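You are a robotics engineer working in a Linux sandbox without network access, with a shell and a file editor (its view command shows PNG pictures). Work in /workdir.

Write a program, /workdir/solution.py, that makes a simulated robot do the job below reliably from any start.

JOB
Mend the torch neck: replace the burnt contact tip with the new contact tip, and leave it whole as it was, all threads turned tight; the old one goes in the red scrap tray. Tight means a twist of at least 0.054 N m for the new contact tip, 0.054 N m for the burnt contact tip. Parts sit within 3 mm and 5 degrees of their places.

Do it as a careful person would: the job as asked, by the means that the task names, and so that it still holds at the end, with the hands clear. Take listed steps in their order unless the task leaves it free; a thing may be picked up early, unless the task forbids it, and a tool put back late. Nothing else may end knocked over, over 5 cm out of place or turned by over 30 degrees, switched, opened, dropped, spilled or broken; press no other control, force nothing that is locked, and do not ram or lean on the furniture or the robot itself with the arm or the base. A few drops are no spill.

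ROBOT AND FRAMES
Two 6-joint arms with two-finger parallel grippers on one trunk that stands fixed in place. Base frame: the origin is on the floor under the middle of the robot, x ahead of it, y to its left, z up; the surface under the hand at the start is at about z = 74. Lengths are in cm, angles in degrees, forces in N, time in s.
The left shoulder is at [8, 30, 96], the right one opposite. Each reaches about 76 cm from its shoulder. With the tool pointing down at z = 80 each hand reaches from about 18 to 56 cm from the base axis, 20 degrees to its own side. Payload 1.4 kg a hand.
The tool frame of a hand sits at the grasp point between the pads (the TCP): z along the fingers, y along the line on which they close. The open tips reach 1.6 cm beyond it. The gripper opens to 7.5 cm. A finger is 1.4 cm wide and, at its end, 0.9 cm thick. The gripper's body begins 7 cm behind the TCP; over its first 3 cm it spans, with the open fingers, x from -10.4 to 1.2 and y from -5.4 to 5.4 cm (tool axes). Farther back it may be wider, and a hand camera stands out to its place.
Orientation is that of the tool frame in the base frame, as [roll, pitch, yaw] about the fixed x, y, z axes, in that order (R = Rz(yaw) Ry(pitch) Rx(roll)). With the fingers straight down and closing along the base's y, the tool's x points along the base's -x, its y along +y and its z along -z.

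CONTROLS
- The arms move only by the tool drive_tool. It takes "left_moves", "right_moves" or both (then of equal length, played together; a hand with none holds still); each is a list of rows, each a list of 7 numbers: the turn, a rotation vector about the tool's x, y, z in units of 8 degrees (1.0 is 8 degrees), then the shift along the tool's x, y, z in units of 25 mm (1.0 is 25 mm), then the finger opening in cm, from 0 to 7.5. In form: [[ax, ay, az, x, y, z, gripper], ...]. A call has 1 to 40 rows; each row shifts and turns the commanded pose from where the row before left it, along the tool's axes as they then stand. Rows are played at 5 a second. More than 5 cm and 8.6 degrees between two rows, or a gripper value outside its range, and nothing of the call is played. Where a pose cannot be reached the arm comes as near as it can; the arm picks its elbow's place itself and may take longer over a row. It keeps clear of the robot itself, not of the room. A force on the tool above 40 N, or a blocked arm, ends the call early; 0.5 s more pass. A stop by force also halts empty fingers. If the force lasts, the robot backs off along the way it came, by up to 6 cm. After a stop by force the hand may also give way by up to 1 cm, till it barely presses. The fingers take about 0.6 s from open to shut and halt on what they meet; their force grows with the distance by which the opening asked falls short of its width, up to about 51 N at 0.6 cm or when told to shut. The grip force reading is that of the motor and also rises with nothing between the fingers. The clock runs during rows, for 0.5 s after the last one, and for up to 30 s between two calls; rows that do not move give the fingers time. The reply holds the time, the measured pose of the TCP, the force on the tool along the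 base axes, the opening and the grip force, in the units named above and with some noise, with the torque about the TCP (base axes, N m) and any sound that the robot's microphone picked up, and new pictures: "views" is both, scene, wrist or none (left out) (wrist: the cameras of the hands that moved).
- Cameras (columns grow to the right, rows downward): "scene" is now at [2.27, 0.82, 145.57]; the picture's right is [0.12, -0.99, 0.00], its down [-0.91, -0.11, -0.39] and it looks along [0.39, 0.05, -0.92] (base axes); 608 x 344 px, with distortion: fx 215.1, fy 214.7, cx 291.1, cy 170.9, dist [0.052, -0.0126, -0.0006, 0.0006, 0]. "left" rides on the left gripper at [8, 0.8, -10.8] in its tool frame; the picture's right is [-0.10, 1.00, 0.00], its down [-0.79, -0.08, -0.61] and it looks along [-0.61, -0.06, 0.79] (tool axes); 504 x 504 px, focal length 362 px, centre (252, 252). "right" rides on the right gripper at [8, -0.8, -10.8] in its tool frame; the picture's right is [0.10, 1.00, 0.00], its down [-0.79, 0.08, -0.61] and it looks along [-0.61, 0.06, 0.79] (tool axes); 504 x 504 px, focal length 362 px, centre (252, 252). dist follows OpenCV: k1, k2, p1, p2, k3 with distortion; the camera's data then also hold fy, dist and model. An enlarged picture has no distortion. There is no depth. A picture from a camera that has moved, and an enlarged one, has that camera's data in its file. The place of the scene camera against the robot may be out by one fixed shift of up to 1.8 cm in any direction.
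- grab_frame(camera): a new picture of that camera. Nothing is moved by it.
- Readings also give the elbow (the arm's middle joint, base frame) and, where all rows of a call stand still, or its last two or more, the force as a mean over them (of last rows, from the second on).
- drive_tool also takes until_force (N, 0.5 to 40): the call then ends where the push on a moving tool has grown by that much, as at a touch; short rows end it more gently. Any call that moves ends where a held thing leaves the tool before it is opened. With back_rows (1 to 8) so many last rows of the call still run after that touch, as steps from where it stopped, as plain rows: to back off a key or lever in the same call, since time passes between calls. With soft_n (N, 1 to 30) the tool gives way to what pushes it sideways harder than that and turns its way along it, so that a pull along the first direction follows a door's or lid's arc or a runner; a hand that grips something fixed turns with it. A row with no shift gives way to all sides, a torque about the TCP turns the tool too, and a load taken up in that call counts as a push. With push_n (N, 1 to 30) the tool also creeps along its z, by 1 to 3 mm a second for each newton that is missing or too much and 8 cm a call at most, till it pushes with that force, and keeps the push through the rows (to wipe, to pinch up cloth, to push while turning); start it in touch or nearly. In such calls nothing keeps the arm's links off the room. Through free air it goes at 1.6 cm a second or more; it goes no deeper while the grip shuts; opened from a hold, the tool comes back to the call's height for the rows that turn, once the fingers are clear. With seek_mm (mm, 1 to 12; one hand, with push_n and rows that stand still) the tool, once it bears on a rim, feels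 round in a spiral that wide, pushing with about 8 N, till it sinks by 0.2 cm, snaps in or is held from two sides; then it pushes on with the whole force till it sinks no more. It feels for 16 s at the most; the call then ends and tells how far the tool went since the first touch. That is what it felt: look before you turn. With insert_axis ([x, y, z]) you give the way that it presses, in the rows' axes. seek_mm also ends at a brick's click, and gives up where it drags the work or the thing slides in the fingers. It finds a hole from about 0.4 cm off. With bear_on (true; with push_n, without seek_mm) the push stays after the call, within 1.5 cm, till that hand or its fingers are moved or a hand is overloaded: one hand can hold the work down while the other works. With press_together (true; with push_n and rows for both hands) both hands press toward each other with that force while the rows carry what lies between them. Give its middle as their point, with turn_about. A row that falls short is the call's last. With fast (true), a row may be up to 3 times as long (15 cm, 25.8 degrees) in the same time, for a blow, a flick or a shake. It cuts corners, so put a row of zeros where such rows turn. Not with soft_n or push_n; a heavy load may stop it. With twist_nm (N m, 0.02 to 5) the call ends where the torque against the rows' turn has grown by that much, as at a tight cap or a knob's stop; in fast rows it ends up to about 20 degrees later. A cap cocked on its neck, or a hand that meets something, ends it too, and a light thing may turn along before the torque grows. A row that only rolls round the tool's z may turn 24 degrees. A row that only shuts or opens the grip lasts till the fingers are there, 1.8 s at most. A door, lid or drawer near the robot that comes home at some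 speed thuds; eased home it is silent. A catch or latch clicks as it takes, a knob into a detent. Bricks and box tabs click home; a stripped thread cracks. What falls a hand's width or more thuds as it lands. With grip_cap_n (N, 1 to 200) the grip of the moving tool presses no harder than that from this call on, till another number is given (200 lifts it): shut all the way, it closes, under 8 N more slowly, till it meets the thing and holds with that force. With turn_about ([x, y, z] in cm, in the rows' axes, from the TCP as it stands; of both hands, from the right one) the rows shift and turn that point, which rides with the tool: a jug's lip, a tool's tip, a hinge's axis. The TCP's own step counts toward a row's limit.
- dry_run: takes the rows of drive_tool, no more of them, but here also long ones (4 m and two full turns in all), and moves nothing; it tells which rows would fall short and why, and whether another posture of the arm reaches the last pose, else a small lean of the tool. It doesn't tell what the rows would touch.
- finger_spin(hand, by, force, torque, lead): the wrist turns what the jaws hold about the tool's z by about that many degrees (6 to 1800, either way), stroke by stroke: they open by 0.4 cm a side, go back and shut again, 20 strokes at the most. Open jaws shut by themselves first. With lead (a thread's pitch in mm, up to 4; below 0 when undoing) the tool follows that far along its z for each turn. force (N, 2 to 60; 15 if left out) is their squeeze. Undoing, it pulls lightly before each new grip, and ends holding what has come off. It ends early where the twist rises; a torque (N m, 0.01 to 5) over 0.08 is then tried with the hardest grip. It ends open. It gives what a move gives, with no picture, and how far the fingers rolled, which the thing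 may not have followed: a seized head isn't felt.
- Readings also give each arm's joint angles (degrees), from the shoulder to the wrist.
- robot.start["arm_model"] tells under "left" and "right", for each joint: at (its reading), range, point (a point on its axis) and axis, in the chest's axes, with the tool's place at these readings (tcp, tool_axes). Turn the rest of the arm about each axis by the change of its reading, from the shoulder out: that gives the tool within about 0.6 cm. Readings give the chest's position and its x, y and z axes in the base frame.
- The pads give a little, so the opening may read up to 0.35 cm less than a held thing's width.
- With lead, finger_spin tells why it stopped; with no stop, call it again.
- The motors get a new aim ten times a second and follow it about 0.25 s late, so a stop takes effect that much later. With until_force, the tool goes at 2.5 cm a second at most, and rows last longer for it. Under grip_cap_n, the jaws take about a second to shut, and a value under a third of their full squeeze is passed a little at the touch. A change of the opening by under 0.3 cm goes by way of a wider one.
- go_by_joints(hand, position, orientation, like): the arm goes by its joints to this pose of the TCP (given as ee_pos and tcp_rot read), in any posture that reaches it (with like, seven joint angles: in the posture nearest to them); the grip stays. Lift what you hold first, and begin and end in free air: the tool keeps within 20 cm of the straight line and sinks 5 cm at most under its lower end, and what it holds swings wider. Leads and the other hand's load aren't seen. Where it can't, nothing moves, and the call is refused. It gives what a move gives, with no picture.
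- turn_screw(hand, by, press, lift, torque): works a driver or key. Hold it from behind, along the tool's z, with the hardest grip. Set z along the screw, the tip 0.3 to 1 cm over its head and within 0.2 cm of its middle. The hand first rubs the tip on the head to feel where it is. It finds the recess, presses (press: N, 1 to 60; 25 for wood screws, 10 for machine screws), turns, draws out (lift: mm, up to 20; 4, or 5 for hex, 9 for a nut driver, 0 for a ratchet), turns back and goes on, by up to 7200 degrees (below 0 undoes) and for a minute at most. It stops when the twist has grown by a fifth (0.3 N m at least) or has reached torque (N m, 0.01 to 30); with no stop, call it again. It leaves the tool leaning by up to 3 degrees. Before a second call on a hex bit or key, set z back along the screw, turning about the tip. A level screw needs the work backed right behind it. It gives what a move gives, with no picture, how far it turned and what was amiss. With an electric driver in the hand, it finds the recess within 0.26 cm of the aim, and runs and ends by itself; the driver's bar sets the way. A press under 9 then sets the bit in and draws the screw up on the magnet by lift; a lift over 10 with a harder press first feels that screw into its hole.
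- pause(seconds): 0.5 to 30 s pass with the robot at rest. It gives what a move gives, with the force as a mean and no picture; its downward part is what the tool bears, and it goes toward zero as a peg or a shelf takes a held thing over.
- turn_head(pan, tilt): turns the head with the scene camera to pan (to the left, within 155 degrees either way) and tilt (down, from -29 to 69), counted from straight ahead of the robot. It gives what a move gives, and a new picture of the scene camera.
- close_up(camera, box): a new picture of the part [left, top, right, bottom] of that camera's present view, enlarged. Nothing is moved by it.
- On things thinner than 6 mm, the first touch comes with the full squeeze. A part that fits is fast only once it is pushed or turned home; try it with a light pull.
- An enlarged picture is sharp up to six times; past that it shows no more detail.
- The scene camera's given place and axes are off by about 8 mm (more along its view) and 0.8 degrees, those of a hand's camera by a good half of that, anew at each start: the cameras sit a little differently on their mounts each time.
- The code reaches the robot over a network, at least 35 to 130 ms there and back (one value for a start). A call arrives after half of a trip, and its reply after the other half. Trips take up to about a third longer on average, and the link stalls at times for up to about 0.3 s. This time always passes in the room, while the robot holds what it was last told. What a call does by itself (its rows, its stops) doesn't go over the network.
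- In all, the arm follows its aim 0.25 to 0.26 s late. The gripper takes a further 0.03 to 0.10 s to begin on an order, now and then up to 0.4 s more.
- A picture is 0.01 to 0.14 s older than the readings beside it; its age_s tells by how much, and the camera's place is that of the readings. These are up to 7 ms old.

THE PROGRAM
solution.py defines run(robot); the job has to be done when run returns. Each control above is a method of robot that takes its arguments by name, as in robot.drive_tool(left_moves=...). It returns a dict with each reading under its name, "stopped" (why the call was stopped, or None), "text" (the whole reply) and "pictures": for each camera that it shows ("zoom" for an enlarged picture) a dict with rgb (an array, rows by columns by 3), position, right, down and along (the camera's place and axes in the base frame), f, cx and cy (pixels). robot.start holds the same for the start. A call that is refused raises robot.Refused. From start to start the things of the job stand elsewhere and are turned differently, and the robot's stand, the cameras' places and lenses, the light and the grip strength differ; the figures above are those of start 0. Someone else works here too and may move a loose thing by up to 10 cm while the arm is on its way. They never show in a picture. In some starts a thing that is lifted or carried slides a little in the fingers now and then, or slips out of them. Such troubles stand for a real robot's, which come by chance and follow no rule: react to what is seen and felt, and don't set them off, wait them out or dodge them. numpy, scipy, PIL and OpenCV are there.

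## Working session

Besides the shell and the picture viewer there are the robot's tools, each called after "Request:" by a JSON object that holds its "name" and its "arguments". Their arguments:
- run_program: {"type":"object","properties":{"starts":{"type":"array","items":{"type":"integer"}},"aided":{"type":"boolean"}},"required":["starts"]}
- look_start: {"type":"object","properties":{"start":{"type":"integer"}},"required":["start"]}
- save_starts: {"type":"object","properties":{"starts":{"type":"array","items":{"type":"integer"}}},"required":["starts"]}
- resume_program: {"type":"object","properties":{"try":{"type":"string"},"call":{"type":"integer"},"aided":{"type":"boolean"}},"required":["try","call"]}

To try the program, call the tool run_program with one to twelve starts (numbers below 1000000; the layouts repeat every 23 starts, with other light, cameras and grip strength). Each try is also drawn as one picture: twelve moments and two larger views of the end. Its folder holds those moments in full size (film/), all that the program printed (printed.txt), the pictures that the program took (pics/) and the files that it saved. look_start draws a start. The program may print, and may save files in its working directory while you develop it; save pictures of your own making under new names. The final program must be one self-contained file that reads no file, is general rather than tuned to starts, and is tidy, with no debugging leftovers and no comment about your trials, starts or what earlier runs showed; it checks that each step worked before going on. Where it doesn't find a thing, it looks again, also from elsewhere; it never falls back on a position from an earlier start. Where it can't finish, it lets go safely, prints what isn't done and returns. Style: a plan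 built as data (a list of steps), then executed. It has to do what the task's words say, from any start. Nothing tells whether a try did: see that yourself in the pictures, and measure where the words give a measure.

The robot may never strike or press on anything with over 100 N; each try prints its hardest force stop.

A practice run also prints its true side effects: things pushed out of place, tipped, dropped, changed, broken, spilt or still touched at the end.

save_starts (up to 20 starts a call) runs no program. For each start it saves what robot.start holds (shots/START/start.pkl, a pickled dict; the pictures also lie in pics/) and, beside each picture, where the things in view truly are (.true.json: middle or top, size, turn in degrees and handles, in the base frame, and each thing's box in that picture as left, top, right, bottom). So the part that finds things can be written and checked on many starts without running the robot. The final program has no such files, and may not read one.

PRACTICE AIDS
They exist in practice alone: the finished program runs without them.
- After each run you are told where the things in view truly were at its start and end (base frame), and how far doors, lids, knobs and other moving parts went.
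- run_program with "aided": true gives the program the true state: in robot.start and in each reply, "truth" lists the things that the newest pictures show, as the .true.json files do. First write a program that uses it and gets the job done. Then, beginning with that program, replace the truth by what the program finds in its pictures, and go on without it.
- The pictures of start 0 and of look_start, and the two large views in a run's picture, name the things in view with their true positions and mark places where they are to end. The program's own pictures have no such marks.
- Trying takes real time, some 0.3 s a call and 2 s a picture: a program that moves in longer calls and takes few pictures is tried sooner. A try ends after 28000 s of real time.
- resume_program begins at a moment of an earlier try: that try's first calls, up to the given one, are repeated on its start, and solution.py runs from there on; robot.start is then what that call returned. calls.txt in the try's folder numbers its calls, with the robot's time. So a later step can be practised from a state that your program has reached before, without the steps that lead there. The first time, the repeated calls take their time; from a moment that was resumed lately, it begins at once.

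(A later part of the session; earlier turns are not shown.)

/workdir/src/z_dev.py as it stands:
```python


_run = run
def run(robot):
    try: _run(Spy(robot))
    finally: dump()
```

```bash
cd /workdir; cat src/f_job.py
```

```text
# ---------------------------------------------------------------- the job

STROKE = 120            # degrees by which one stroke turns a tip
MOST_STROKES = 30
SCREW_GRIP = 4.4        # the height at which the fingers turn a tip
STROKE_RISE = 0.04      # how far a tip travels in one stroke
CLUTCH_GRIP = 40        # N: the pads slip on a tip well above the twist that is asked, and spare the thread
TIGHT_TWIST = 0.054     # N m
ATTEMPTS = 6


class Job:
    """The steps of the job, and what has been done of it."""

    def __init__(self, robot):
        self.robot, self.bench = robot, Bench()
        self.hands = [Hand(robot, side, self.bench) for side in ("left", "right")]
        self.hand = self.box = self.picture = self.dark_at_first = None
        self.pans = itertools.cycle([0, 25, -25])
        self.thread = 0    # degrees that it took to undo the burnt tip
        self.scrapped = self.tight = self.closed = False

    # -- looking over the bench

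    def overview(self):
        """A picture of the bench from the head, with both hands out of its way."""
        for hand in self.hands:
            hand.rest()
        picture = self.robot.close_up(camera="scene", box=self.box)["pictures"]["zoom"]
        self.picture = dict(picture, camera=camera_pose(picture), cast=colour_cast(picture["rgb"]))
        note("overview", picture=self.picture)
        return self.picture

    def look_round(self):
        bench = self.bench
        view = self.robot.turn_head(pan=next(self.pans), tilt=58)["pictures"]["scene"]
        corners = [(x, y, TABLE) for x in (18, 76) for y in (-42, 42)]
        corners = np.clip(pixel(view, apply(np.linalg.inv(camera_pose(view)), corners)), 0, view["rgb"].shape[1::-1])
        self.box = np.r_[corners.min(0), corners.max(0)].astype(int).tolist()
        picture = self.overview()
        if not bench.find_neck(picture):
            raise Trouble("the torch neck is not to be seen")
        if not bench.find_tray(picture):
            raise Trouble("the scrap tray is not to be seen")
        self.dark_at_first = cv2.dilate(sooty(picture), np.ones((3, 3), np.uint8))
        bench.nozzle.place, bench.burnt.place = Sighting(bench.neck, UP), Sighting(bench.neck + SEAT_HEIGHT * UP, UP)
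        self.survey(picture)
        others = [bench.tray[:3, 3]] + ([bench.new.middle()] if bench.new.place else [])
        self.hand = min(self.hands, key=lambda hand: max(hand.reach(bench.neck) + 12, *map(hand.reach, others)))

    def survey(self, picture=None):
        """Bring what is known of the loose things up to date."""
        bench, picture = self.bench, picture or self.overview()
        bench.find_leaflet(picture)
        bench.find_tray(picture)
        for part in bench.parts:
            if bench.on_neck(part) or (part is bench.burnt and self.scrapped):
                continue
            colour = part.colour(picture) * (1 - self.dark_at_first if part is bench.burnt else 1)
            places = [guesses[0] for guesses in bench.candidates(part, picture, colour)]
            places.sort(key=lambda place: sum(np.linalg.norm(place.origin - wrong) < 2.5 for wrong in part.mistaken))
            part.place = places[0] if places else None
            fitted = Sighting(bench.neck + UP * (0 if part is bench.nozzle else SEAT_HEIGHT), UP)
            seen = fitted.moved(np.linalg.inv(picture["camera"]))
            vacant = part is bench.nozzle or not any(bench.on_neck(other) for other in bench.parts)
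            if vacant and match(part.shape, picture, part.colour(picture), seen.origin, seen.axis, 1.0)[1] > 0.6:
                part.place = fitted
            note("survey", name=part.name, place=part.place and (part.place.origin, part.place.axis, round(part.place.quality, 2)))

    def search(self, part):
        """Look for a part with the hand camera, from several sides, where the head can't see it."""
        hand, neck = self.hand, self.bench.neck
        for offset, aside in ((-70, 0), (70, 0), (0, 0), (0, 15), (0, -15), (-70, -14), (70, 14)):
            yaw = hand.bearing(neck) + offset
            point = neck + 9 * UP - 9 * heading(yaw) + aside * heading(hand.bearing(neck) + 90)
            goals = (hand.solve(tool_pose(point, yaw, lean)) for lean in (0, 10, 20, 30))
            goal = next((goal for goal in goals if goal is not None and hand.clearance(goal) > 1.5), None)
            if goal is not None:
                hand.travel(goal)
                part.place = hand.examine(part, neck, 40)
                if part.place is not None:
                    return
        raise Trouble("the %s is not to be seen" % part.name)

    # -- fetching and putting down

    def use(self, hand):
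        if hand is not self.hand:
            self.hand.rest()
            self.hand = hand
        if not hand.calibrated:
            hand.calibrate()

    def yaws_at_neck(self, hand, part, hold):
        """The span of yaws in which the hand can fit a part that it holds so, or None."""
        heights, span = ((0, 8), 0) if part is self.bench.nozzle else ((SEAT_HEIGHT + 0.4, 6), STROKE)
        yaws = hand.widest_turn(lambda yaw: [upright(hold, self.bench.neck + h * UP, yaw) for h in heights],
                                span, 2 * part.shape.radius)
        return yaws if yaws and yaws[1] - yaws[0] >= span / 3 else None

    def choose_grip(self, part):
        """The hand, yaw and lean with which a part is best picked up for what is to be done with it."""
        grips = [(cost + (hand is not self.hand) * (1 if hand.calibrated else 2.5), hand, yaw, lean)
                 for hand in self.hands for cost, yaw, lean in hand.grips(part)]
        usable, fallback = {}, None
        for cost, hand, yaw, lean in sorted(grips, key=lambda grip: grip[0]):
            tool = grip_pose(part, yaw, lean)
            if any(hand.solve(t, margin=4) is None for t in (tool, backed(tool, HOVER), hand.lifted(part, tool))):
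                continue
            hold = part.place.moved(np.linalg.inv(tool))
            key = hand, round(lean_of(hold) / 3)
            if key not in usable:
                usable[key] = part is self.bench.burnt or self.bench.on_neck(part) or self.yaws_at_neck(hand, part, hold)
            if usable[key]:
                note("grip", name=part.name, hand=hand.side, yaw=round(wrapped(yaw - hand.bearing(part.middle()))), lean=lean, cost=round(cost, 2))
                return hand, yaw, lean
            fallback = fallback or (hand, yaw, lean)
        if fallback is None:
            raise Trouble("there is no way to grip the %s where it is" % part.name)
        return fallback

    def fetch(self, part):
        """Have a part in the fingers, wherever it is now."""
        bench = self.bench
        if self.hand.part is part:
            return
        if not bench.on_neck(part):
            self.survey()
        if part.place is None:
            self.search(part)
        for _ in range(3):
            hand, yaw, lean = self.choose_grip(part)
            self.use(hand)
            hand.fingers(2 * part.shape.radius + 2.2, grip_cap_n=200)
            hand.go(backed(grip_pose(part, yaw, lean), HOVER))
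            guess = part.place
            if bench.on_neck(part):
                part.place = hand.sight(part.shape, part.colour, guess, 2.5, 3)
            else:
                part.place = hand.examine(part, part.middle(), 12)
            if part.place is None:
                part.mistaken.append(guess.origin)
                raise Trouble("the %s is not where it seemed to be" % part.name)
            if np.linalg.norm(part.place.origin - guess.origin) < 1.5 and angle(part.place.axis, guess.axis) < 15:
                break
        else:
            raise Trouble("the %s does not stay in its place" % part.name)
        hand.close_in(part, yaw, lean)
        tool = hand.tool()
        target = hand.lifted(part, tool)
        if bench.on_neck(part) and not hand.pull(4.8, 1.2):
            raise Trouble("the %s does not come off" % part.name)
        part.place = None
        hand.slide(shifted(tool, UP * max(2.0, (hand.tool() - tool)[2, 3] + 0.5)), 0.5)
        hand.slide(target, 0.6)
        hand.feel()

    def put_down(self):
        """Stand or lay the held part on a bare piece of the bench, out of the way of what is still to be done."""
        bench, hand, part = self.bench, self.hand, self.hand.part
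        lean = lean_of(hand.hold)
        lean -= 0 if -29 < lean < 54 else math.copysign(90, lean)
        needed = np.full((1, 3), np.inf)
        if bench.new.place is not None and not bench.on_neck(bench.new):
            tool = grip_pose(bench.new, *self.choose_grip(bench.new)[1:])
            needed = np.vstack([apply(backed(tool, back), hand_points(3.4)) for back in (0, HOVER)])
            needed = needed[needed[:, 2] < TABLE + 9]
        bare = bench.bare(self.picture)

        def cost(point):
            away = np.linalg.norm((needed - point)[:, :2], axis=1).min()
            free = min(bare[tuple(cell_of(point))], bench.distances(point[None] + UP)[0], 6.5)
            return 0.3 * np.linalg.norm((point - bench.neck)[:2]) + 0.2 * max(hand.reach(point) - 44, 0) - free - min(away, 5)
        floor = bench.neck - NECK_HEIGHT * UP
        points = [floor + far * heading(yaw) for far in range(6, 23, 2) for yaw in range(0, 360, 12)]
        for point in sorted(points, key=cost)[:30]:
            way = hand.way_down(point, [lean]) if bare[tuple(cell_of(point))] > 3 else None
            if way is not None:
                break
        else:
            raise Trouble("there is no room on the bench for the %s" % part.name)
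        note("put_down", point=point, way=way, bare=bare[tuple(cell_of(point))])
        hand.go(shifted(hand.laid(point, *way), 4 * UP))
        hand.feel()
        if part is not bench.burnt:
            hand.check_hold()
            way = way[0], lean + wrapped(4 * (lean_of(hand.hold) - lean)) / 4
        target = hand.laid(point, *way)
        hand.anchor()
        hand.slide(shifted(target, UP), 0.7)
        hand.slide(shifted(target, -0.7 * UP), 0.25)
        note("down", rest=(hand.tool() - target)[:3, 3], force=hand.force)
        hand.feel()
        part.place = hand.hold.moved(hand.tool())
        hand.let_go()

    # -- turning a tip

    def reach_for_tip(self, way):
        """Bring the open fingers round the tip on the neck. Returns the pose at which a stroke begins, and its turn."""
        hand, neck = self.hand, self.bench.neck
        best = None
        for lean in (15, 22, 30, 38):
            yaws = hand.widest_turn(lambda yaw: [tool_pose(neck + h * UP, yaw, lean, HELD) for h in (SCREW_GRIP, 9)], STROKE, 3.0)
            if yaws and (best is None or yaws[1] - yaws[0] > best[2] - best[1] + 1):
                best = lean, *yaws
            if best and best[2] - best[1] > STROKE - 1:
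                break
        if best is None or best[2] - best[1] < STROKE / 3:
            raise Trouble("the %s hand can't turn round the neck" % hand.side)
        lean, low, high = best
        start = tool_pose(neck + SCREW_GRIP * UP, low if way > 0 else high, lean, HELD)
        hand.fingers(3.2)
        hand.go(shifted(start, 4.5 * UP))
        hand.anchor()
        if hand.sight(HOLDER, brass, Sighting(neck, UP), 0.8, 2) is None:
            raise Trouble("the tip's holder is not to be seen")
        hand.slide(start, 0.6)
        note("strokes", lean=lean, low=low - hand.bearing(neck), high=high - hand.bearing(neck))
        return start, way * (high - low)

    def stroke(self, part, start, degrees, grip):
        """Grip the tip on the neck and turn it once. Returns the twist that the hand feels at the end."""
        hand = self.hand
        if hand.settle(start, HELD, (0.15, 0.2, 0.2, 1.5, 6)) > 3:
            raise Trouble("the fingers can't be brought round the %s" % part.name)
        hand.shut(part, 4 if grip > 100 else 7, grip_cap_n=grip)
        start = shifted(start, UP * (apply(hand.tool(), HELD) - apply(start, HELD)))
        path = hand.arc(start, self.bench.neck, degrees, STROKE_RISE * degrees / STROKE)
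        aims = hand.led(path)
        hand.send(aims + aims[-1:] * 2)
        twist = -math.copysign(1, degrees) * hand.moment[2]
        note("stroke", twist=twist, lag=(hand.q - hand.aim).round(1), force=hand.force, moment=hand.moment, at=apply(hand.tool(), HELD) - self.bench.neck, o=hand.opening)
        hand.send(path[-1:])
        return twist

    def stroke_back(self, start, degrees):
        hand, neck = self.hand, self.bench.neck
        hand.fingers(3.0, 3)
        hand.follow(hand.arc(swung(start, neck, UP * math.radians(degrees)), neck, -degrees))

    def height_on_neck(self, part, expected):
        """How high the foot of a part on the neck is, measured against the neck itself; None if it is not there."""
        hand, neck = self.hand, self.bench.neck
        found = hand.sight(part.shape, part.colour, Sighting(neck + expected * UP, UP), 0.8, 2)
        if found is None:
            return None
        eye, middle = hand.camera()[:3, 3], found.at(part.shape.middle)
        holder = None if part is self.bench.nozzle else hand.sight(HOLDER, brass, Sighting(neck, UP), 0.8, 2)
        base = neck + HOLDER.middle * UP if holder is None else holder.at(HOLDER.middle)
        far = np.linalg.norm((neck - eye)[:2])
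        levels = [eye[2] + (p - eye)[2] * far / np.linalg.norm((p - eye)[:2]) for p in (middle, base)]
        height = levels[0] - part.shape.middle - levels[1] + HOLDER.middle
        note("height", name=part.name, height=height, plain=found.origin - neck)
        return height if np.linalg.norm((middle - neck)[:2]) < 0.6 else None

    def line_up(self, yaw, height):
        """Hold the part upright with its foot just over the holder's axis. Returns where the neck's foot is seen."""
        hand, neck = self.hand, self.bench.neck
        tolerance = (0.1, 0.1, 0.25, 1.2, 8)
        shape = HOLDER if self.bench.on_neck(self.bench.new) else MOUTH
        for _ in range(3):
            hand.check_hold()
            seen = hand.sight(shape, brass, Sighting(neck, UP), 0.8, 1.5)
            if seen is not None and np.linalg.norm(seen.origin - self.bench.neck) < 1.0:
                neck = seen.at(shape.middle) - shape.middle * UP
            target = upright(hand.hold, neck + height * UP, yaw)
            miss = np.abs(hand.miss(target, hand.hold.origin, tolerance)[0]).max()
            if miss < 1.3:
                break
            if miss > 5:
                hand.slide(target, 0.4)
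            if hand.settle(target, hand.hold.origin, tolerance) < 1.3 and miss < 5:
                break
        return neck

    def bring_to_neck(self, part, height):
        """Fetch a part and hold it over the neck. Returns the span of yaws that is open to the hand."""
        self.fetch(part)
        hand = self.hand
        hand.check_hold()
        yaws = self.yaws_at_neck(hand, part, hand.hold)
        if yaws is None:
            self.put_down()
            raise Trouble("the %s has to be gripped anew" % part.name)
        hand.go(upright(hand.hold, self.bench.neck + height * UP, yaws[1]))
        hand.anchor()
        return yaws

    # -- the steps

    def calibrate(self):
        self.hand.calibrate()

    def take_nozzle_off(self):
        self.fetch(self.bench.nozzle)
        self.hand.check_hold()
        self.put_down()

    def unscrew(self):
        hand, burnt = self.hand, self.bench.burnt
        start, degrees = self.reach_for_tip(1)
        for _ in range(MOST_STROKES):
            self.stroke(burnt, start, degrees, 200)
            self.thread += degrees
            tool = hand.tool()
            if hand.comes_free():
                hold = Sighting(self.bench.neck + (MOUTH_HEIGHT - 0.3) * UP, UP).moved(np.linalg.inv(tool))
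                hand.part, hand.hold, burnt.place = burnt, hold, None
                hand.slide(shifted(tool, 3.5 * UP), 0.5)
                return hand.feel()
            self.stroke_back(start, degrees)
        raise Trouble("the burnt tip does not come loose")

    def scrap(self):
        bench, burnt = self.bench, self.bench.burnt
        if self.hand.part is not burnt:
            self.survey()
            if burnt.place is not None and bench.in_tray(burnt.middle()):
                self.scrapped = True
                return
            self.fetch(burnt)
        hand = self.hand
        for height in (10, 10, 10, 5, 5, 0.3):
            floor = bench.tray[:3, 3] + TRAY_FLOOR * UP
            way = hand.way_down(floor, [15, 22, 30, 38, 45])
            if way is None:
                raise Trouble("the scrap tray is out of the %s hand's reach" % hand.side)
            target = shifted(hand.laid(floor, *way), height * UP)
            far = np.linalg.norm((target - hand.tool())[:3, 3])
            if far < 1.2:
                continue
            if height > 1:
                hand.go(target)
            else:
                hand.anchor()
                hand.slide(target, 0.6)
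            hand.feel()
            if not bench.find_tray(hand.snap()) and not self.tray_from_head():
                raise Trouble("the scrap tray is not to be seen")
        middle = apply(hand.tool(), hand.hold.at(burnt.shape.middle))
        if np.linalg.norm((middle - bench.tray[:3, 3])[:2]) > 2.5:
            raise Trouble("the scrap tray has moved")
        hand.let_go(HOVER)
        picture = hand.snap()
        note("hand", arm=hand, picture=picture)
        bench.find_tray(picture)
        self.scrapped = any(bench.in_tray(guesses[0].at(burnt.shape.middle)) for guesses in bench.candidates(burnt, picture))
        if not self.scrapped:
            self.survey()
            self.scrapped = burnt.place is None or bench.in_tray(burnt.middle())

    def tray_from_head(self):
        picture = self.robot.close_up(camera="scene", box=self.box)["pictures"]["zoom"]
        return self.bench.find_tray(dict(picture, camera=camera_pose(picture), cast=self.picture["cast"]))

    def start_tip(self):
        new = self.bench.new
        low, high = self.bring_to_neck(new, 5.5)
        hand = self.hand
        for _ in range(3):
            neck = self.line_up(high, MOUTH_HEIGHT + 0.6)
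            hand.slide(upright(hand.hold, neck + (MOUTH_HEIGHT - 0.2) * UP, high), 0.2)
            hand.anchor()
            note("touch", foot=apply(hand.tool(), hand.hold.origin) - neck, force=hand.force)
            hand.drive([[0.0] * 7] * 3, push_n=4, seek_mm=4, insert_axis=(-hand.tool()[2, :3]).tolist())
            hand.anchor()
            hand.feel()
            foot = apply(hand.tool(), hand.hold.origin) - neck
            note("seek", foot=foot, force=hand.force)
            if np.linalg.norm(foot[:2]) < 0.6 and foot[2] > SEAT_HEIGHT - 0.3:
                start = upright(hand.hold, neck + (foot[2] - 0.4) * UP, high)
                hand.follow(hand.arc(start, neck, low - high, -STROKE_RISE))
                note("turned", foot=apply(hand.tool(), hand.hold.origin) - neck, force=hand.force)
                if not hand.comes_free():
                    break
            hand.slide(shifted(hand.tool(), 1.5 * UP), 0.4)
            hand.feel()
            hand.go(upright(hand.hold, neck + 5 * UP, high))
        else:
            raise Trouble("the new tip does not take the thread")
        new.place = Sighting(self.bench.neck + SEAT_HEIGHT * UP, UP)
        hand.let_go(4)
        if self.height_on_neck(new, MOUTH_HEIGHT - 0.4) is None:
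            new.place = None
            raise Trouble("the new tip did not stay in the holder")

    def tighten(self):
        """Turn till the tip sits on its shoulder and the pads slip on it against more than the twist that is asked."""
        hand, new = self.hand, self.bench.new
        start, degrees = self.reach_for_tip(-1)
        twists = []
        for count in range(1, MOST_STROKES):
            twists.append(self.stroke(new, start, degrees, CLUTCH_GRIP))
            self.stroke_back(start, degrees)
            if count * abs(degrees) > self.thread and count > 2 and min(twists[-2:]) > TIGHT_TWIST + 0.04:
                height = self.height_on_neck(new, SEAT_HEIGHT)
                if height is not None and height < SEAT_HEIGHT + 0.2:
                    self.tight = True
                    return hand.let_go()
        raise Trouble("the new tip does not come tight")

    def fit_nozzle(self):
        bench, nozzle = self.bench, self.bench.nozzle
        yaw = self.bring_to_neck(nozzle, 8)[1]
        hand = self.hand
        neck = self.line_up(yaw, 7.3)
        hand.slide(upright(hand.hold, neck + 3.8 * UP, yaw), 0.4)
        hand.feel()
        aims = hand.led(hand.line(upright(hand.hold, neck - 4 * UP, yaw), 0.2))
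        snapped = False
        for first in range(0, len(aims), 2):
            hand.send(aims[first:first + 2])
            height = (apply(hand.tool(), hand.hold.origin) - neck)[2]
            note("push", foot=apply(hand.tool(), hand.hold.origin) - neck, force=hand.force)
            if snapped or hand.force[2] > 28:
                break
            snapped = "snap" in hand.reply["text"] and height < 0.6
        hand.anchor()
        tool = hand.tool()
        if hand.comes_free():
            hand.slide(shifted(tool, (8 - height) * UP), 0.5)
            raise Trouble("the nozzle does not snap on")
        nozzle.place = Sighting(bench.neck, UP)
        hand.let_go(HOVER)
        height = self.height_on_neck(nozzle, 0)
        if height is None or height > 0.3:
            raise Trouble("the nozzle is not home")
        self.closed = True

    def withdraw(self):
        for hand in self.hands:
            hand.rest()

    # -- after trouble

    def recover(self):
        """Get the hand clear, keeping only a part that is loose in it, and look at the bench anew."""
        hand = self.hand
        if hand is None:
            return
        hand.read(self.robot.pause(seconds=1.0))
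        hand.anchor()
        part = hand.part
        if part is not None and hand.opening > 0.5:
            part.place = hand.hold.moved(hand.tool())
            if not self.bench.on_neck(part) or hand.comes_free():
                lift = max(0, self.bench.neck[2] + 8 - part.place.origin[2]) if self.bench.on_neck(part) else 3
                part.place = None
                return hand.slide(shifted(hand.tool(), lift * UP), 0.5)
        elif part is not None:
            part.place = hand.part = None
        if hand.grip < 1 or hand.clearance(hand.q) < 2:
            hand.let_go(4)
        self.survey()

    def give_up(self):
        if self.hand is not None and self.hand.part is not None:
            self.put_down()
        self.withdraw()


Step = collections.namedtuple("Step", "name act done")
PLAN = [
    Step("find the torch neck and the scrap tray", Job.look_round, lambda job: job.hand is not None),
    Step("calibrate the hand on the neck", Job.calibrate, lambda job: job.hand.calibrated),
    Step("take the nozzle off", Job.take_nozzle_off,
         lambda job: job.tight or not (job.bench.on_neck(job.bench.nozzle) or job.hand.part is job.bench.nozzle)),
    Step("unscrew the burnt tip", Job.unscrew, lambda job: not job.bench.on_neck(job.bench.burnt)),
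    Step("put the burnt tip in the scrap tray", Job.scrap, lambda job: job.scrapped),
    Step("start the new tip in its thread", Job.start_tip, lambda job: job.bench.on_neck(job.bench.new)),
    Step("screw the new tip tight", Job.tighten, lambda job: job.tight),
    Step("push the nozzle back on", Job.fit_nozzle, lambda job: job.closed),
    Step("draw the hands clear", Job.withdraw, lambda job: all(hand.resting() for hand in job.hands)),
]


def run(robot):
    job, tries = Job(robot), collections.Counter()

    def attempt(act):
        try:
            act(job)
        except (Trouble, robot.Refused) as trouble:
            print("Trouble:", trouble)
            note("TROUBLE", what=trouble)
            return False
        return True

    while True:
        step = next((step for step in PLAN if not step.done(job)), None)
        if step is None:
            print("Done: the new tip is tight, the nozzle is on, and the burnt tip is in the scrap tray.")
            return
        tries[step] += 1
        if tries[step] > ATTEMPTS:
            attempt(Job.give_up)
            print("Not done:", "; ".join(later.name for later in PLAN[PLAN.index(step):-1]))
            return
        note("STEP", name=step.name)
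        if not attempt(step.act):
            attempt(Job.recover)
```

```bash
cd /workdir; cat tools/build.sh; tools/build.sh src/z_dev.py; python -c "import solution"; ls runs | tail -3; cat tools/views.py; df -h /workdir | tail -1
```

```text
#!/bin/bash
# build.sh file... : dev build with debug hooks
cd /workdir; cat src/a_base.py src/dbg.py src/b_arm.py src/c_fit.py src/d_eye.py $(ls src/e_hand.py src/f_job.py 2>/dev/null) "$@" > solution.py; python3 -m py_compile solution.py
024_start20
024_start21
024_start22
import sys,glob;sys.path.insert(0,'/workdir/tools')
from pk import *
run=sys.argv[1] if sys.argv[1]!='last' else sorted(glob.glob('/workdir/runs/*'))[-1].split('/')[-1]
L=load(run);kinds=sys.argv[2].split(',')
E=[e for e in L if e['kind'] in kinds and 'picture' in e]
if len(sys.argv)>5: E=eval('E['+sys.argv[5]+']')
print([e['call'] for e in E])
mont([pic(e)['rgb'] for e in E],'/workdir/tmp/m.png',int(sys.argv[3]),float(sys.argv[4]))
/dev/vda        252G  2.0G   80G   3% /
```

Request:
{"name": "run_program", "arguments": {"starts": [6], "aided": true}}

```text
start 6: the program ran to its end; ended at 827 s after 389 calls; force stops 0; side effects: none; picture: runs/025_start6/film.png
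truly, at the start (base frame, cm): new contact tip middle [49.4, -21.4, 76.1], turned 2.0 degrees; gas nozzle middle [44.9, -13.0, 87.9], turned -90.0 degrees; red scrap tray top [34.4, 6.0, 74.4], turned 90.0 degrees; yellow plug middle [37.0, 40.5, 74.7], turned 0.0 degrees; blue plug middle [44.8, 40.1, 74.7], turned 0.0 degrees; red plug middle [40.9, 42.7, 74.7], turned 0.0 degrees; black plug middle [33.1, 42.1, 74.7], turned 0.0 degrees; green plug middle [29.2, 39.7, 74.7], turned 0.0 degrees; red scrap tray middle [34.4, 6.0, 75.4], turned -90.0 degrees; leaflet middle [74.3, -3.8, 87.3], turned -74.0 degrees
truly, at the end (base frame, cm): gas nozzle middle [44.9, -13.0, 87.9], turned -153.0 degrees; burnt contact tip middle [34.7, 6.4, 76.5], turned -8.0 degrees; red scrap tray top [34.4, 6.0, 74.4], turned 90.0 degrees; green plug middle [29.2, 39.7, 74.7], turned 0.0 degrees; black plug middle [33.1, 42.1, 74.7], turned 0.0 degrees; yellow plug middle [37.0, 40.5, 74.7], turned 0.0 degrees; red plug middle [40.9, 42.7, 74.7], turned 0.0 degrees; blue plug middle [44.8, 40.1, 74.7], turned 0.0 degrees; red scrap tray middle [34.4, 6.0, 75.4], turned -90.0 degrees
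Done: the new tip is tight, the nozzle is on, and the burnt tip is in the scrap tray.
```

View /workdir/runs/025_start6/film.png

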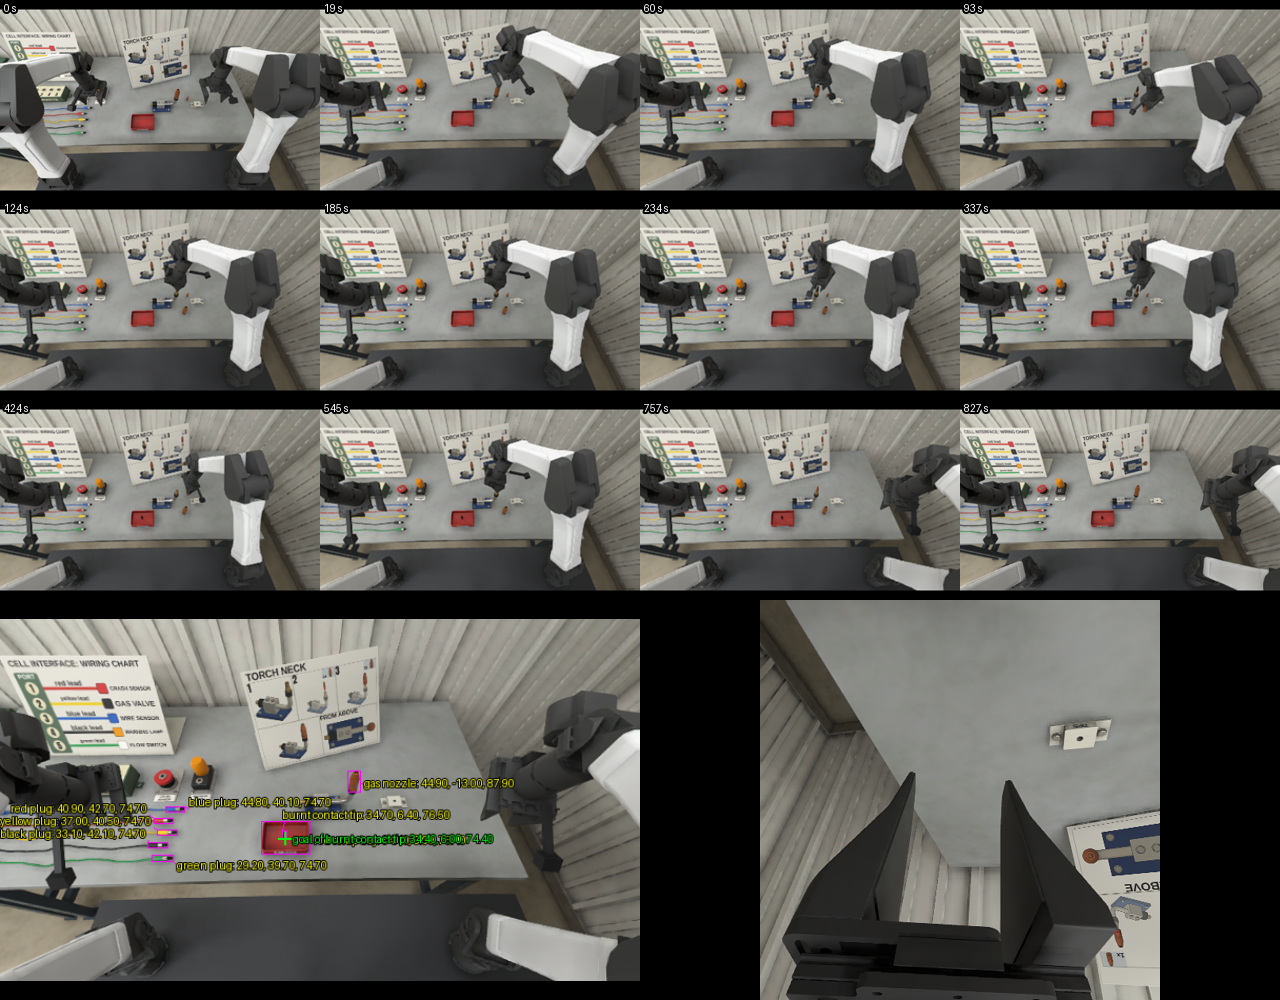

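```bash
cd /workdir; ls runs/025_start6; cut -c1-220 runs/025_start6/log.txt | grep -v -E "settle|pull" | head -150
```

```text
calls.txt
film
film.png
log.pkl
log.txt
pics
printed.txt
solution.py
#0 t0 STEP name=find the torch neck and the scrap tray
#1   TRUE new contact tip [49.4, -21.4, 76.1] tilt 0 yaw 2.0
#1   TRUE gas nozzle [44.9, -13.0, 87.9] tilt 0 yaw -90.0
#1   TRUE red scrap tray [34.4, 6.0, 75.4] tilt 0 yaw -90.0
#6 t10 overview
#6 t10 neck neck=[ 46.5  -13.16  84.4 ] score=0.8392739939689636
#6 t10 tray tray=[35.75  6.   90.  ] score=0.8534417152404785
#6 t10 tray tray=[35.75  6.   90.  ] score=0.8534417152404785
#6 t10 survey name=new tip place=(array([ 51.4 , -21.92,  74.  ]), array([0., 0., 1.]), np.float64(0.8))
#6 t10 STEP name=calibrate the hand on the neck
#11   TRUE burnt contact tip [44.9, -13.0, 88.9] tilt 0 yaw -90.0
#12 t18 sight NOZZLE q0.94 s0.88 room [ 45.94 -11.81  85.33] [-1.7 -3.6] tool [-0.82  1.66 12.36] [-16.1  -2.6]
calibrate [-0.1   0.24  0.01  2.07  2.31 -0.69  0.17  0.01  0.14  0.56  0.05  0.02  0.18  0.32 -0.18  1.97  0.61  0.01] rms 0.12
#17 t24 sight NOZZLE q0.92 s0.92 room [ 46.62 -13.14  84.36] [-0.7 -0.3] tool [-0.43  0.4  10.59] [-14.1  -1.2]
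calibrate [-0.13  0.16  0.17  2.42  1.87 -1.77  0.12 -0.04 -0.13  0.6   0.11  0.04  0.38  0.12 -0.06  2.21  0.63  0.01] rms 0.15
#22 t28 sight NOZZLE q0.90 s0.95 room [ 46.51 -13.23  84.39] [-0. -0.] tool [ 0.51 -0.13 10.58] [-24.2   0.2]
calibrate [-0.12  0.35  0.    2.5   1.9  -1.66  0.1  -0.11 -0.17  0.6   0.11  0.04  0.38  0.14 -0.07  2.15  0.62  0.01] rms 0.19
#25 t33 sight NOZZLE q0.84 s0.97 room [ 46.4  -13.03  84.55] [ 0.  -0.2] tool [ 1.16 -0.2   9.5 ] [-40.7  -0.3]
calibrate [-0.14  0.86  0.26  2.52  1.84 -2.02 -0.43 -0.19 -0.4   0.61  0.09  0.03  0.33  0.12 -0.09  2.25  0.63 -0.01] rms 0.36
#28 t38 sight NOZZLE q0.92 s0.93 room [ 46.45 -13.14  84.43] [ 0.1 -0. ] tool [-0.42 -0.18 10.56] [-14.4   0.7]
calibrate [-0.15  0.92  0.18  2.46  1.83 -2.04 -0.44 -0.16 -0.32  0.6   0.1   0.03  0.35  0.15 -0.08  2.22  0.61 -0.01] rms 0.35
#31 t42 sight NOZZLE q0.92 s0.91 room [ 46.45 -13.19  84.4 ] [ 0.1 -0. ] tool [-1.9   0.12 10.51] [-7.4  0.2]
calibrate [-0.15  0.83  0.15  2.44  1.83 -2.04 -0.38 -0.1  -0.22  0.6   0.11  0.03  0.37  0.15 -0.06  2.24  0.62 -0.01] rms 0.34
#34 t47 sight NOZZLE q0.94 s0.93 room [ 46.49 -13.17  84.4 ] [0.1 0. ] tool [-0.41  0.01  9.96] [-14.9   0.2]
calibrate [-0.15  0.88  0.14  2.43  1.82 -2.05 -0.41 -0.11 -0.22  0.61  0.11  0.03  0.37  0.15 -0.06  2.23  0.61 -0.01] rms 0.33
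#34 t47 STEP name=take the nozzle off
#34 t47 grip name=nozzle hand=right yaw=-15 lean=15 cost=1.05
#38 t55 sight NOZZLE q0.94 s0.92 room [ 46.49 -13.12  84.39] [ 0. -0.] tool [ 0.26  0.18 10.99] [-14.1  -0.1]
#41 t60 sight NOZZLE q0.90 s0.94 room [ 46.48 -13.12  84.39] [ 0.  -0.1] tool [ 0.29 -0.09  6.48] [-14.3  -0.2]
#43 t63 sight NOZZLE q0.91 s0.96 room [ 46.45 -13.12  84.42] [-0.1 -0. ] tool [ 0.45 -0.14  3.16] [-14.5  -0.1]
#46 t66 sight NOZZLE q0.93 s0.95 room [ 46.43 -13.11  84.41] [-0.1 -0.1] tool [0.47 0.08 3.17] [-14.4  -0.8]
#51   TRUE gas nozzle [44.9, -13.0, 88.1] tilt 0 yaw -90.0
#52   TRUE gas nozzle [44.7, -13.1, 89.8] tilt 1 yaw -90.0
#52 !! drive_tool None ['heard: pop']
#54   TRUE gas nozzle [44.6, -13.1, 96.0] tilt 1 yaw -90.0
#55 t80 sight NOZZLE q0.84 s0.90 room [ 46.15 -13.24  92.48] [0.7 0.7] tool [0.46 0.02 3.2 ] [-14.5  -0.2]
#55 t80 put_down point=[ 40.03 -17.86  74.  ] way=(-55.13452121785534, 14.623371078215145) bare=5.993023872375488
#56   TRUE gas nozzle [38.3, -18.1, 80.7] tilt 1 yaw -156.0
#57 t93 sight NOZZLE q0.86 s0.94 room [ 39.5  -18.08  77.23] [0.9 0.2] tool [0.46 0.01 3.2 ] [-14.5  -0.1]
#59   TRUE gas nozzle [38.4, -18.0, 78.1] tilt 1 yaw -156.0
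#60   TRUE gas nozzle [38.4, -18.1, 77.5] tilt 1 yaw -156.0
#60 t99 down rest=[-0.42 -0.26 -0.13] force=[-2.2  0.3  7.2]
#63 t104 STEP name=unscrew the burnt tip
#67 t111 sight HOLDER q0.81 s0.70 room [ 46.55 -13.19  84.43] [-0.5  0.1] tool [ 1.96 -0.01  9.4 ] [-13.8  -0.6]
#68 t114 strokes lean=15 low=-59.860291340093234 high=60.13970865990677
#72 t124 stroke twist=0.08 lag=[ 0.3 -1.8  1.5 -1.   1.7  1. ] force=[-3.1 -1.8  1.7] moment=[-0.06  0.01 -0.08] at=[-0.11 -0.09  4.35] o=1.05
#82 t145 stroke twist=0.03 lag=[ 0.3 -1.7  1.2 -0.9  1.2  0.9] force=[-2.8 -0.5  1.2] moment=[ 0.07 -0.17 -0.03] at=[-0.1   0.07  4.52] o=0.99
#91 t165 stroke twist=0.02 lag=[ 0.3 -1.9  1.5 -1.2  1.2  0.7] force=[-1.8 -0.5  1.1] moment=[-0.1   0.17 -0.02] at=[-0.06  0.06  4.37] o=1.01
#100   TRUE burnt contact tip [44.9, -13.0, 89.1] tilt 0 yaw 26.0
#100 t185 stroke twist=0.06 lag=[ 0.3 -2.   1.7 -1.3  1.3  0.9] force=[-1.8 -0.5  0.3] moment=[-0.06  0.16 -0.06] at=[-0.1   0.05  4.22] o=1.07
#109 t205 stroke twist=0.02 lag=[ 0.3 -1.7  1.4 -1.   1.3  0.9] force=[-2.9 -0.3  0.3] moment=[-0.04  0.02 -0.02] at=[-0.09  0.01  4.33] o=1.07
#117 t224 stroke twist=0.04 lag=[ 0.3 -1.8  1.6 -1.3  1.1  1. ] force=[-3.2 -1.   0.1] moment=[-0.05  0.02 -0.04] at=[-0.07  0.12  4.16] o=1.02
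#127 t245 stroke twist=0.05 lag=[ 0.3 -1.7  1.2 -1.3  0.9  0.7] force=[-3.7 -0.9  0.3] moment=[ 0.05 -0.15 -0.05] at=[-0.08  0.14  4.52] o=1.03
#137 t267 stroke twist=0.03 lag=[ 0.4 -1.9  1.6 -1.5  1.   0.9] force=[-2.2 -0.8  0. ] moment=[-0.04  0.06 -0.03] at=[-0.09  0.06  4.2 ] o=1.05
#146   TRUE burnt contact tip [44.9, -13.0, 89.3] tilt 0 yaw -95.0
#146 t287 stroke twist=0.06 lag=[ 0.3 -1.7  1.3 -1.2  1.1  0.9] force=[-3.4 -1.3 -0.6] moment=[-0.02 -0.13 -0.06] at=[-0.09  0.09  4.21] o=1.02
#155 t307 stroke twist=0.03 lag=[ 0.3 -1.6  1.3 -1.   1.3  0.7] force=[-3.3 -1.3  0.4] moment=[ 0.05 -0.09 -0.03] at=[-0.09  0.02  4.27] o=1.05
#164 t327 stroke twist=0.04 lag=[ 0.3 -1.6  1.1 -0.9  1.2  0.8] force=[-4.  -0.7 -0.6] moment=[ 0.02 -0.13 -0.04] at=[-0.09  0.04  4.38] o=1.07
#173 t347 stroke twist=0.06 lag=[ 0.3 -1.6  1.2 -1.1  0.9  0.7] force=[-3.8 -1.4 -0.6] moment=[-0.06 -0.03 -0.06] at=[-0.07  0.18  4.24] o=1.01
#182 t367 stroke twist=0.02 lag=[ 0.2 -1.6  1.3 -1.   1.2  0.4] force=[-3.3 -1.3  1.2] moment=[-0.05 -0.03 -0.02] at=[-0.11  0.02  4.34] o=1.05
#184   TRUE burnt contact tip [44.6, -13.1, 89.8] tilt 1 yaw 24.0
#185   TRUE burnt contact tip [44.5, -13.2, 90.3] tilt 1 yaw 24.0
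#186   TRUE burnt contact tip [44.6, -13.1, 92.6] tilt 1 yaw 24.0
#186 t373 STEP name=put the burnt tip in the scrap tray
#187   TRUE burnt contact tip [33.8, 5.7, 85.9] tilt 0 yaw -7.0
#188 t376 tray tray=[36.75  6.5  90.  ] score=0.8714815378189087
#189   TRUE burnt contact tip [34.6, 6.5, 86.0] tilt 0 yaw -8.0
#190 t379 tray tray=[36.75  6.75 90.  ] score=0.8396186232566833
#191   TRUE burnt contact tip [34.7, 6.6, 80.9] tilt 0 yaw -8.0
#192 t382 tray tray=[36.75  6.5  90.  ] score=0.8388544321060181
#194   TRUE burnt contact tip [34.7, 6.4, 76.5] tilt 1 yaw -8.0
#195 t387 tray tray=[36.75  6.5  90.  ] score=0.7183173894882202
#199 t393 hand opening=3.24 t=393.1
#199 t393 tray tray=[36.75  6.75 90.  ] score=0.8493314981460571
#199 t393 STEP name=start the new tip in its thread
#201 t401 overview
#201 t401 tray tray=[35.75  6.   90.  ] score=0.8296846151351929
#201 t401 survey name=nozzle place=(array([ 39.95, -18.64,  74.  ]), array([0., 0., 1.]), np.float64(0.95))
#201 t401 survey name=new tip place=(array([ 51.41, -21.93,  74.  ]), array([0., 0., 1.]), np.float64(0.79))
#201 t401 grip name=new tip hand=right yaw=0 lean=15 cost=0.0
#205 t411 sight TIP q0.82 s0.93 room [ 50.85 -21.93  74.05] [-0.  0.] tool [ 0.62  0.27 10.6 ] [-14.3   0.3]
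#208 t415 sight TIP q0.77 s0.92 room [ 50.81 -21.77  74.04] [0.1 0. ] tool [0.31 0.34 6.54] [-14.4  -0.2]
#210 t418 sight TIP q0.80 s0.93 room [ 50.78 -21.74  74.06] [0.1 0. ] tool [0.62 0.   3.13] [-14.7   0.2]
#213   TRUE new contact tip [49.2, -21.5, 77.7] tilt 1 yaw 2.0
#214   TRUE new contact tip [48.0, -21.7, 82.7] tilt 1 yaw 2.0
#215 t427 sight TIP q0.87 s0.89 room [ 49.48 -21.95  80.64] [ 0.1 -0.2] tool [0.55 0.01 3.17] [-14.1  -0.1]
#216   TRUE new contact tip [44.8, -13.2, 92.1] tilt 1 yaw 76.0
#218 t433 sight TIP q0.81 s0.89 room [ 46.39 -13.53  89.93] [0.5 1. ] tool [0.63 0.   3.12] [-14.8  -0.1]
#219 t433 sight MOUTH q0.79 s0.83 room [ 46.55 -13.32  84.47] [-0.1 -0.1] tool [ 1.71 -0.16  8.48] [-13.7   0.4]
#220   TRUE new contact tip [44.8, -13.1, 90.3] tilt 0 yaw 76.0
#223 t439 sight TIP q0.75 s0.86 room [ 46.55 -13.26  88.14] [-0.  -0.1] tool [0.56 0.02 3.17] [-14.3  -0.2]
#224 t439 sight MOUTH q0.82 s0.81 room [ 46.53 -13.31  84.43] [-0.1 -0.1] tool [1.53 0.04 6.75] [-14.3  -0.1]
#225   TRUE new contact tip [44.9, -13.2, 89.7] tilt 0 yaw 76.0
#226 t443 touch foot=[-0.09  0.01  3.11] force=[0.1 0.2 0.5]
#227   TRUE new contact tip [44.9, -13.0, 89.4] tilt 0 yaw 75.0
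#227 !! drive_tool None ['the right tool went since the first touch: [0.05, 0.14, -0.31]']
#228 t461 seek foot=[-0.06  0.21  2.8 ] force=[-1.   0.8  3. ]
#229 t468 turned foot=[ 0.07 -0.    2.73] force=[-1.3  0.6  0.6]
#235 t474 sight TIP q0.89 s0.90 room [ 46.53 -13.16  87.25] [-0.  -0.2] tool [0.78 0.32 6.84] [-14.2  -0.5]
#236 t474 sight HOLDER q0.82 s0.70 room [ 46.51 -13.15  84.44] [-0.5  0.1] tool [1.49 0.34 9.56] [-13.6  -0.5]
#236 t474 height name=new tip height=2.852230661386426 plain=[ 0.02 -0.    2.85]
#236 t474 STEP name=screw the new tip tight
#240 t483 sight HOLDER q0.75 s0.73 room [ 46.49 -13.17  84.49] [-0.1  0.4] tool [ 2.23 -0.22  9.22] [-14.8   0.8]
#241 t487 strokes lean=15 low=-59.860291340093234 high=60.13970865990677
#245 t498 stroke twist=0.07 lag=[-0.4 -1.6  1.2 -0.9 -1.5 -0.9] force=[-3.4 -2.1  0.1] moment=[ 0.12 -0.07  0.07] at=[-0.08  0.01  4.21] o=1.0
#252 t517 stroke twist=0.03 lag=[-0.3 -1.3  0.8 -0.4 -1.6 -0.8] force=[-4.2 -2.4  0.1] moment=[ 0.18 -0.32  0.03] at=[-0.05 -0.05  4.32] o=1.01
#259   TRUE new contact tip [44.9, -13.0, 89.2] tilt 0 yaw -47.0
#259 t536 stroke twist=0.01 lag=[-0.3 -1.2  0.6 -0.1 -1.6 -0.8] force=[-2.3 -1.3  1.8] moment=[0.1  0.09 0.01] at=[-0.14  0.09  4.25] o=1.06
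#266 t554 stroke twist=0.05 lag=[-0.3 -1.3  0.6 -0.5 -1.4 -0.8] force=[-3.5 -1.6  0.6] moment=[ 0.1  -0.01  0.05] at=[-0.04 -0.02  4.37] o=1.02
#274 t575 stroke twist=0.03 lag=[-0.3 -1.4  1.  -0.5 -1.5 -0.6] force=[-4.4 -2.   0.4] moment=[ 0.18 -0.12  0.03] at=[-0.1   0.04  4.14] o=1.04
#280 t592 stroke twist=0.06 lag=[-0.2 -1.5  1.1 -0.8 -1.4 -0.7] force=[-3.  -1.6 -0.1] moment=[0.12 0.08 0.06] at=[-0.05 -0.    4.09] o=1.06
#286 t610 stroke twist=0.04 lag=[-0.3 -1.5  1.1 -0.7 -1.5 -0.8] force=[-2.3 -1.2  0.1] moment=[0.06 0.1  0.04] at=[-0.08  0.01  4.22] o=1.04
#292   TRUE new contact tip [44.9, -13.0, 89.0] tilt 0 yaw 77.0
#292 t627 stroke twist=0.05 lag=[-0.2 -1.3  0.7 -0.2 -1.6 -0.5] force=[-3.7 -1.6 -0.1] moment=[ 0.22 -0.12  0.05] at=[-0.11  0.04  4.23] o=1.04
#298 t645 stroke twist=0.06 lag=[-0.2 -1.3  0.9 -0.3 -1.6 -0.6] force=[-2.6 -0.6  0.2] moment=[0.08 0.1  0.06] at=[-0.16  0.08  4.16] o=1.04
#304 t662 stroke twist=0.03 lag=[-0.2 -1.4  1.1 -0.6 -1.5 -0.6] force=[-2.6 -2.8  0.6] moment=[0.13 0.07 0.03] at=[-0.14  0.05  4.17] o=1.06
#311 t681 stroke twist=0.13 lag=[-0.2 -1.6  1.2 -0.9 -1.6 -1.4] force=[-3.6 -1.4 -0.1] moment=[0.16 0.01 0.13] at=[-0.1   0.02  4.13] o=1.03
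#317 t698 stroke twist=0.21 lag=[-0.3 -1.6  1.3 -1.  -1.2 -1.5] force=[-2.3 -2.7  0.3] moment=[ 0.18 -0.02  0.21] at=[-0.04 -0.03  4.23] o=1.03
#323 t716 stroke twist=0.21 lag=[-0.2 -1.7  1.4 -1.1 -1.3 -1.4] force=[-4.7 -2.3  0.1] moment=[ 0.18 -0.05  0.21] at=[-0.05 -0.03  4.23] o=1.04
#330 t735 stroke twist=0.19 lag=[-0.3 -1.2  0.6 -0.6 -1.2 -1.6] force=[-2.4 -2.3  0.1] moment=[ 0.25 -0.06  0.19] at=[ 0.1  -0.09  4.12] o=1.04
#334 t743 sight TIP q0.84 s0.90 room [ 46.42 -13.06  86.79] [-0.   0.2] tool [ 0.49 -0.08  2.86] [-14.9   0.4]
#335 t743 sight HOLDER q0.75 s0.78 room [ 46.42 -13.09  84.45] [-0.1  0.5] tool [ 1.12 -0.1   5.11] [-15.3   0.5]
#335 t743 height name=new tip height=2.330283809967267 plain=[-0.09  0.1   2.39]
#338 t749 STEP name=push the nozzle back on
#340 t753 overview
#340 t753 tray tray=[35.75  6.   90.  ] score=0.8308998942375183
#340 t753 survey name=nozzle place=(array([ 39.96, -18.64,  74.  ]), array([0., 0., 1.]), np.float64(0.94))
#340 t753 grip name=nozzle hand=right yaw=0 lean=30 cost=0.6
#344 t761 sight NOZZLE q0.93 s0.99 room [ 39.66 -18.27  73.97] [0.2 0.1] tool [ 0.52  0.49 10.84] [-27.7   0.3]
#347 t765 sight NOZZLE q0.91 s0.96 room [ 39.6  -18.23  74.02] [0.2 0.1] tool [1.04 0.22 6.41] [-28.    0.1]
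#349 t769 sight NOZZLE q0.83 s0.96 room [ 39.64 -18.34  74.03] [-0.  -0.1] tool [ 0.87 -0.11  2.95] [-28.    0.1]
#352 t772 sight NOZZLE q0.85 s0.96 room [ 39.58 -18.26  74.01] [0. 0.] tool [1.05 0.03 3.04] [-28.3  -0.7]
#355   TRUE gas nozzle [38.2, -18.1, 79.7] tilt 0 yaw -156.0
#356   TRUE gas nozzle [35.6, -19.1, 83.8] tilt 0 yaw -156.0
#357 t781 sight NOZZLE q0.80 s0.91 room [ 36.89 -19.21  80.26] [0.1 0.2] tool [1.05 0.03 3.04] [-28.2  -0.6]
#358   TRUE gas nozzle [44.5, -13.1, 95.1] tilt 2 yaw -153.0
#360 t787 sight NOZZLE q0.78 s0.88 room [ 46.08 -13.22  91.64] [1.4 0.4] tool [1.05 0.02 3.04] [-28.2  -0.5]
#361 t787 sight HOLDER q0.80 s0.76 room [ 46.54 -13.11  84.46] [0.4 0.2] tool [ 4.02 -0.01  9.59] [-27.4  -0.4]
#363   TRUE gas nozzle [44.8, -13.0, 95.2] tilt 1 yaw -153.0
#368   TRUE gas nozzle [44.8, -13.0, 91.0] tilt 2 yaw -153.0
#369   TRUE gas nozzle [44.7, -13.0, 90.1] tilt 2 yaw -153.0
#369 t801 push foot=[-0.34 -0.09  2.15] force=[-0.1 -0.4  0.7]
#370   TRUE gas nozzle [44.7, -13.0, 89.8] tilt 2 yaw -153.0
#370 t802 push foot=[-0.33 -0.07  1.77] force=[0.7 0.3 0.6]
#371   TRUE gas nozzle [44.8, -13.0, 89.3] tilt 2 yaw -153.0
#371 t803 push foot=[-0.3  -0.07  1.38] force=[ 0.4 -0.1  2. ]
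#372   TRUE gas nozzle [44.9, -12.9, 89.1] tilt 2 yaw -153.0
#372 t804 push foot=[-0.18 -0.01  1.1 ] force=[ 0.8 -0.4  0.6]
#373   TRUE gas nozzle [45.0, -12.9, 88.8] tilt 2 yaw -153.0
#373 t805 push foot=[-0.08 -0.01  0.87] force=[-0.8 -0.5  2.4]
```

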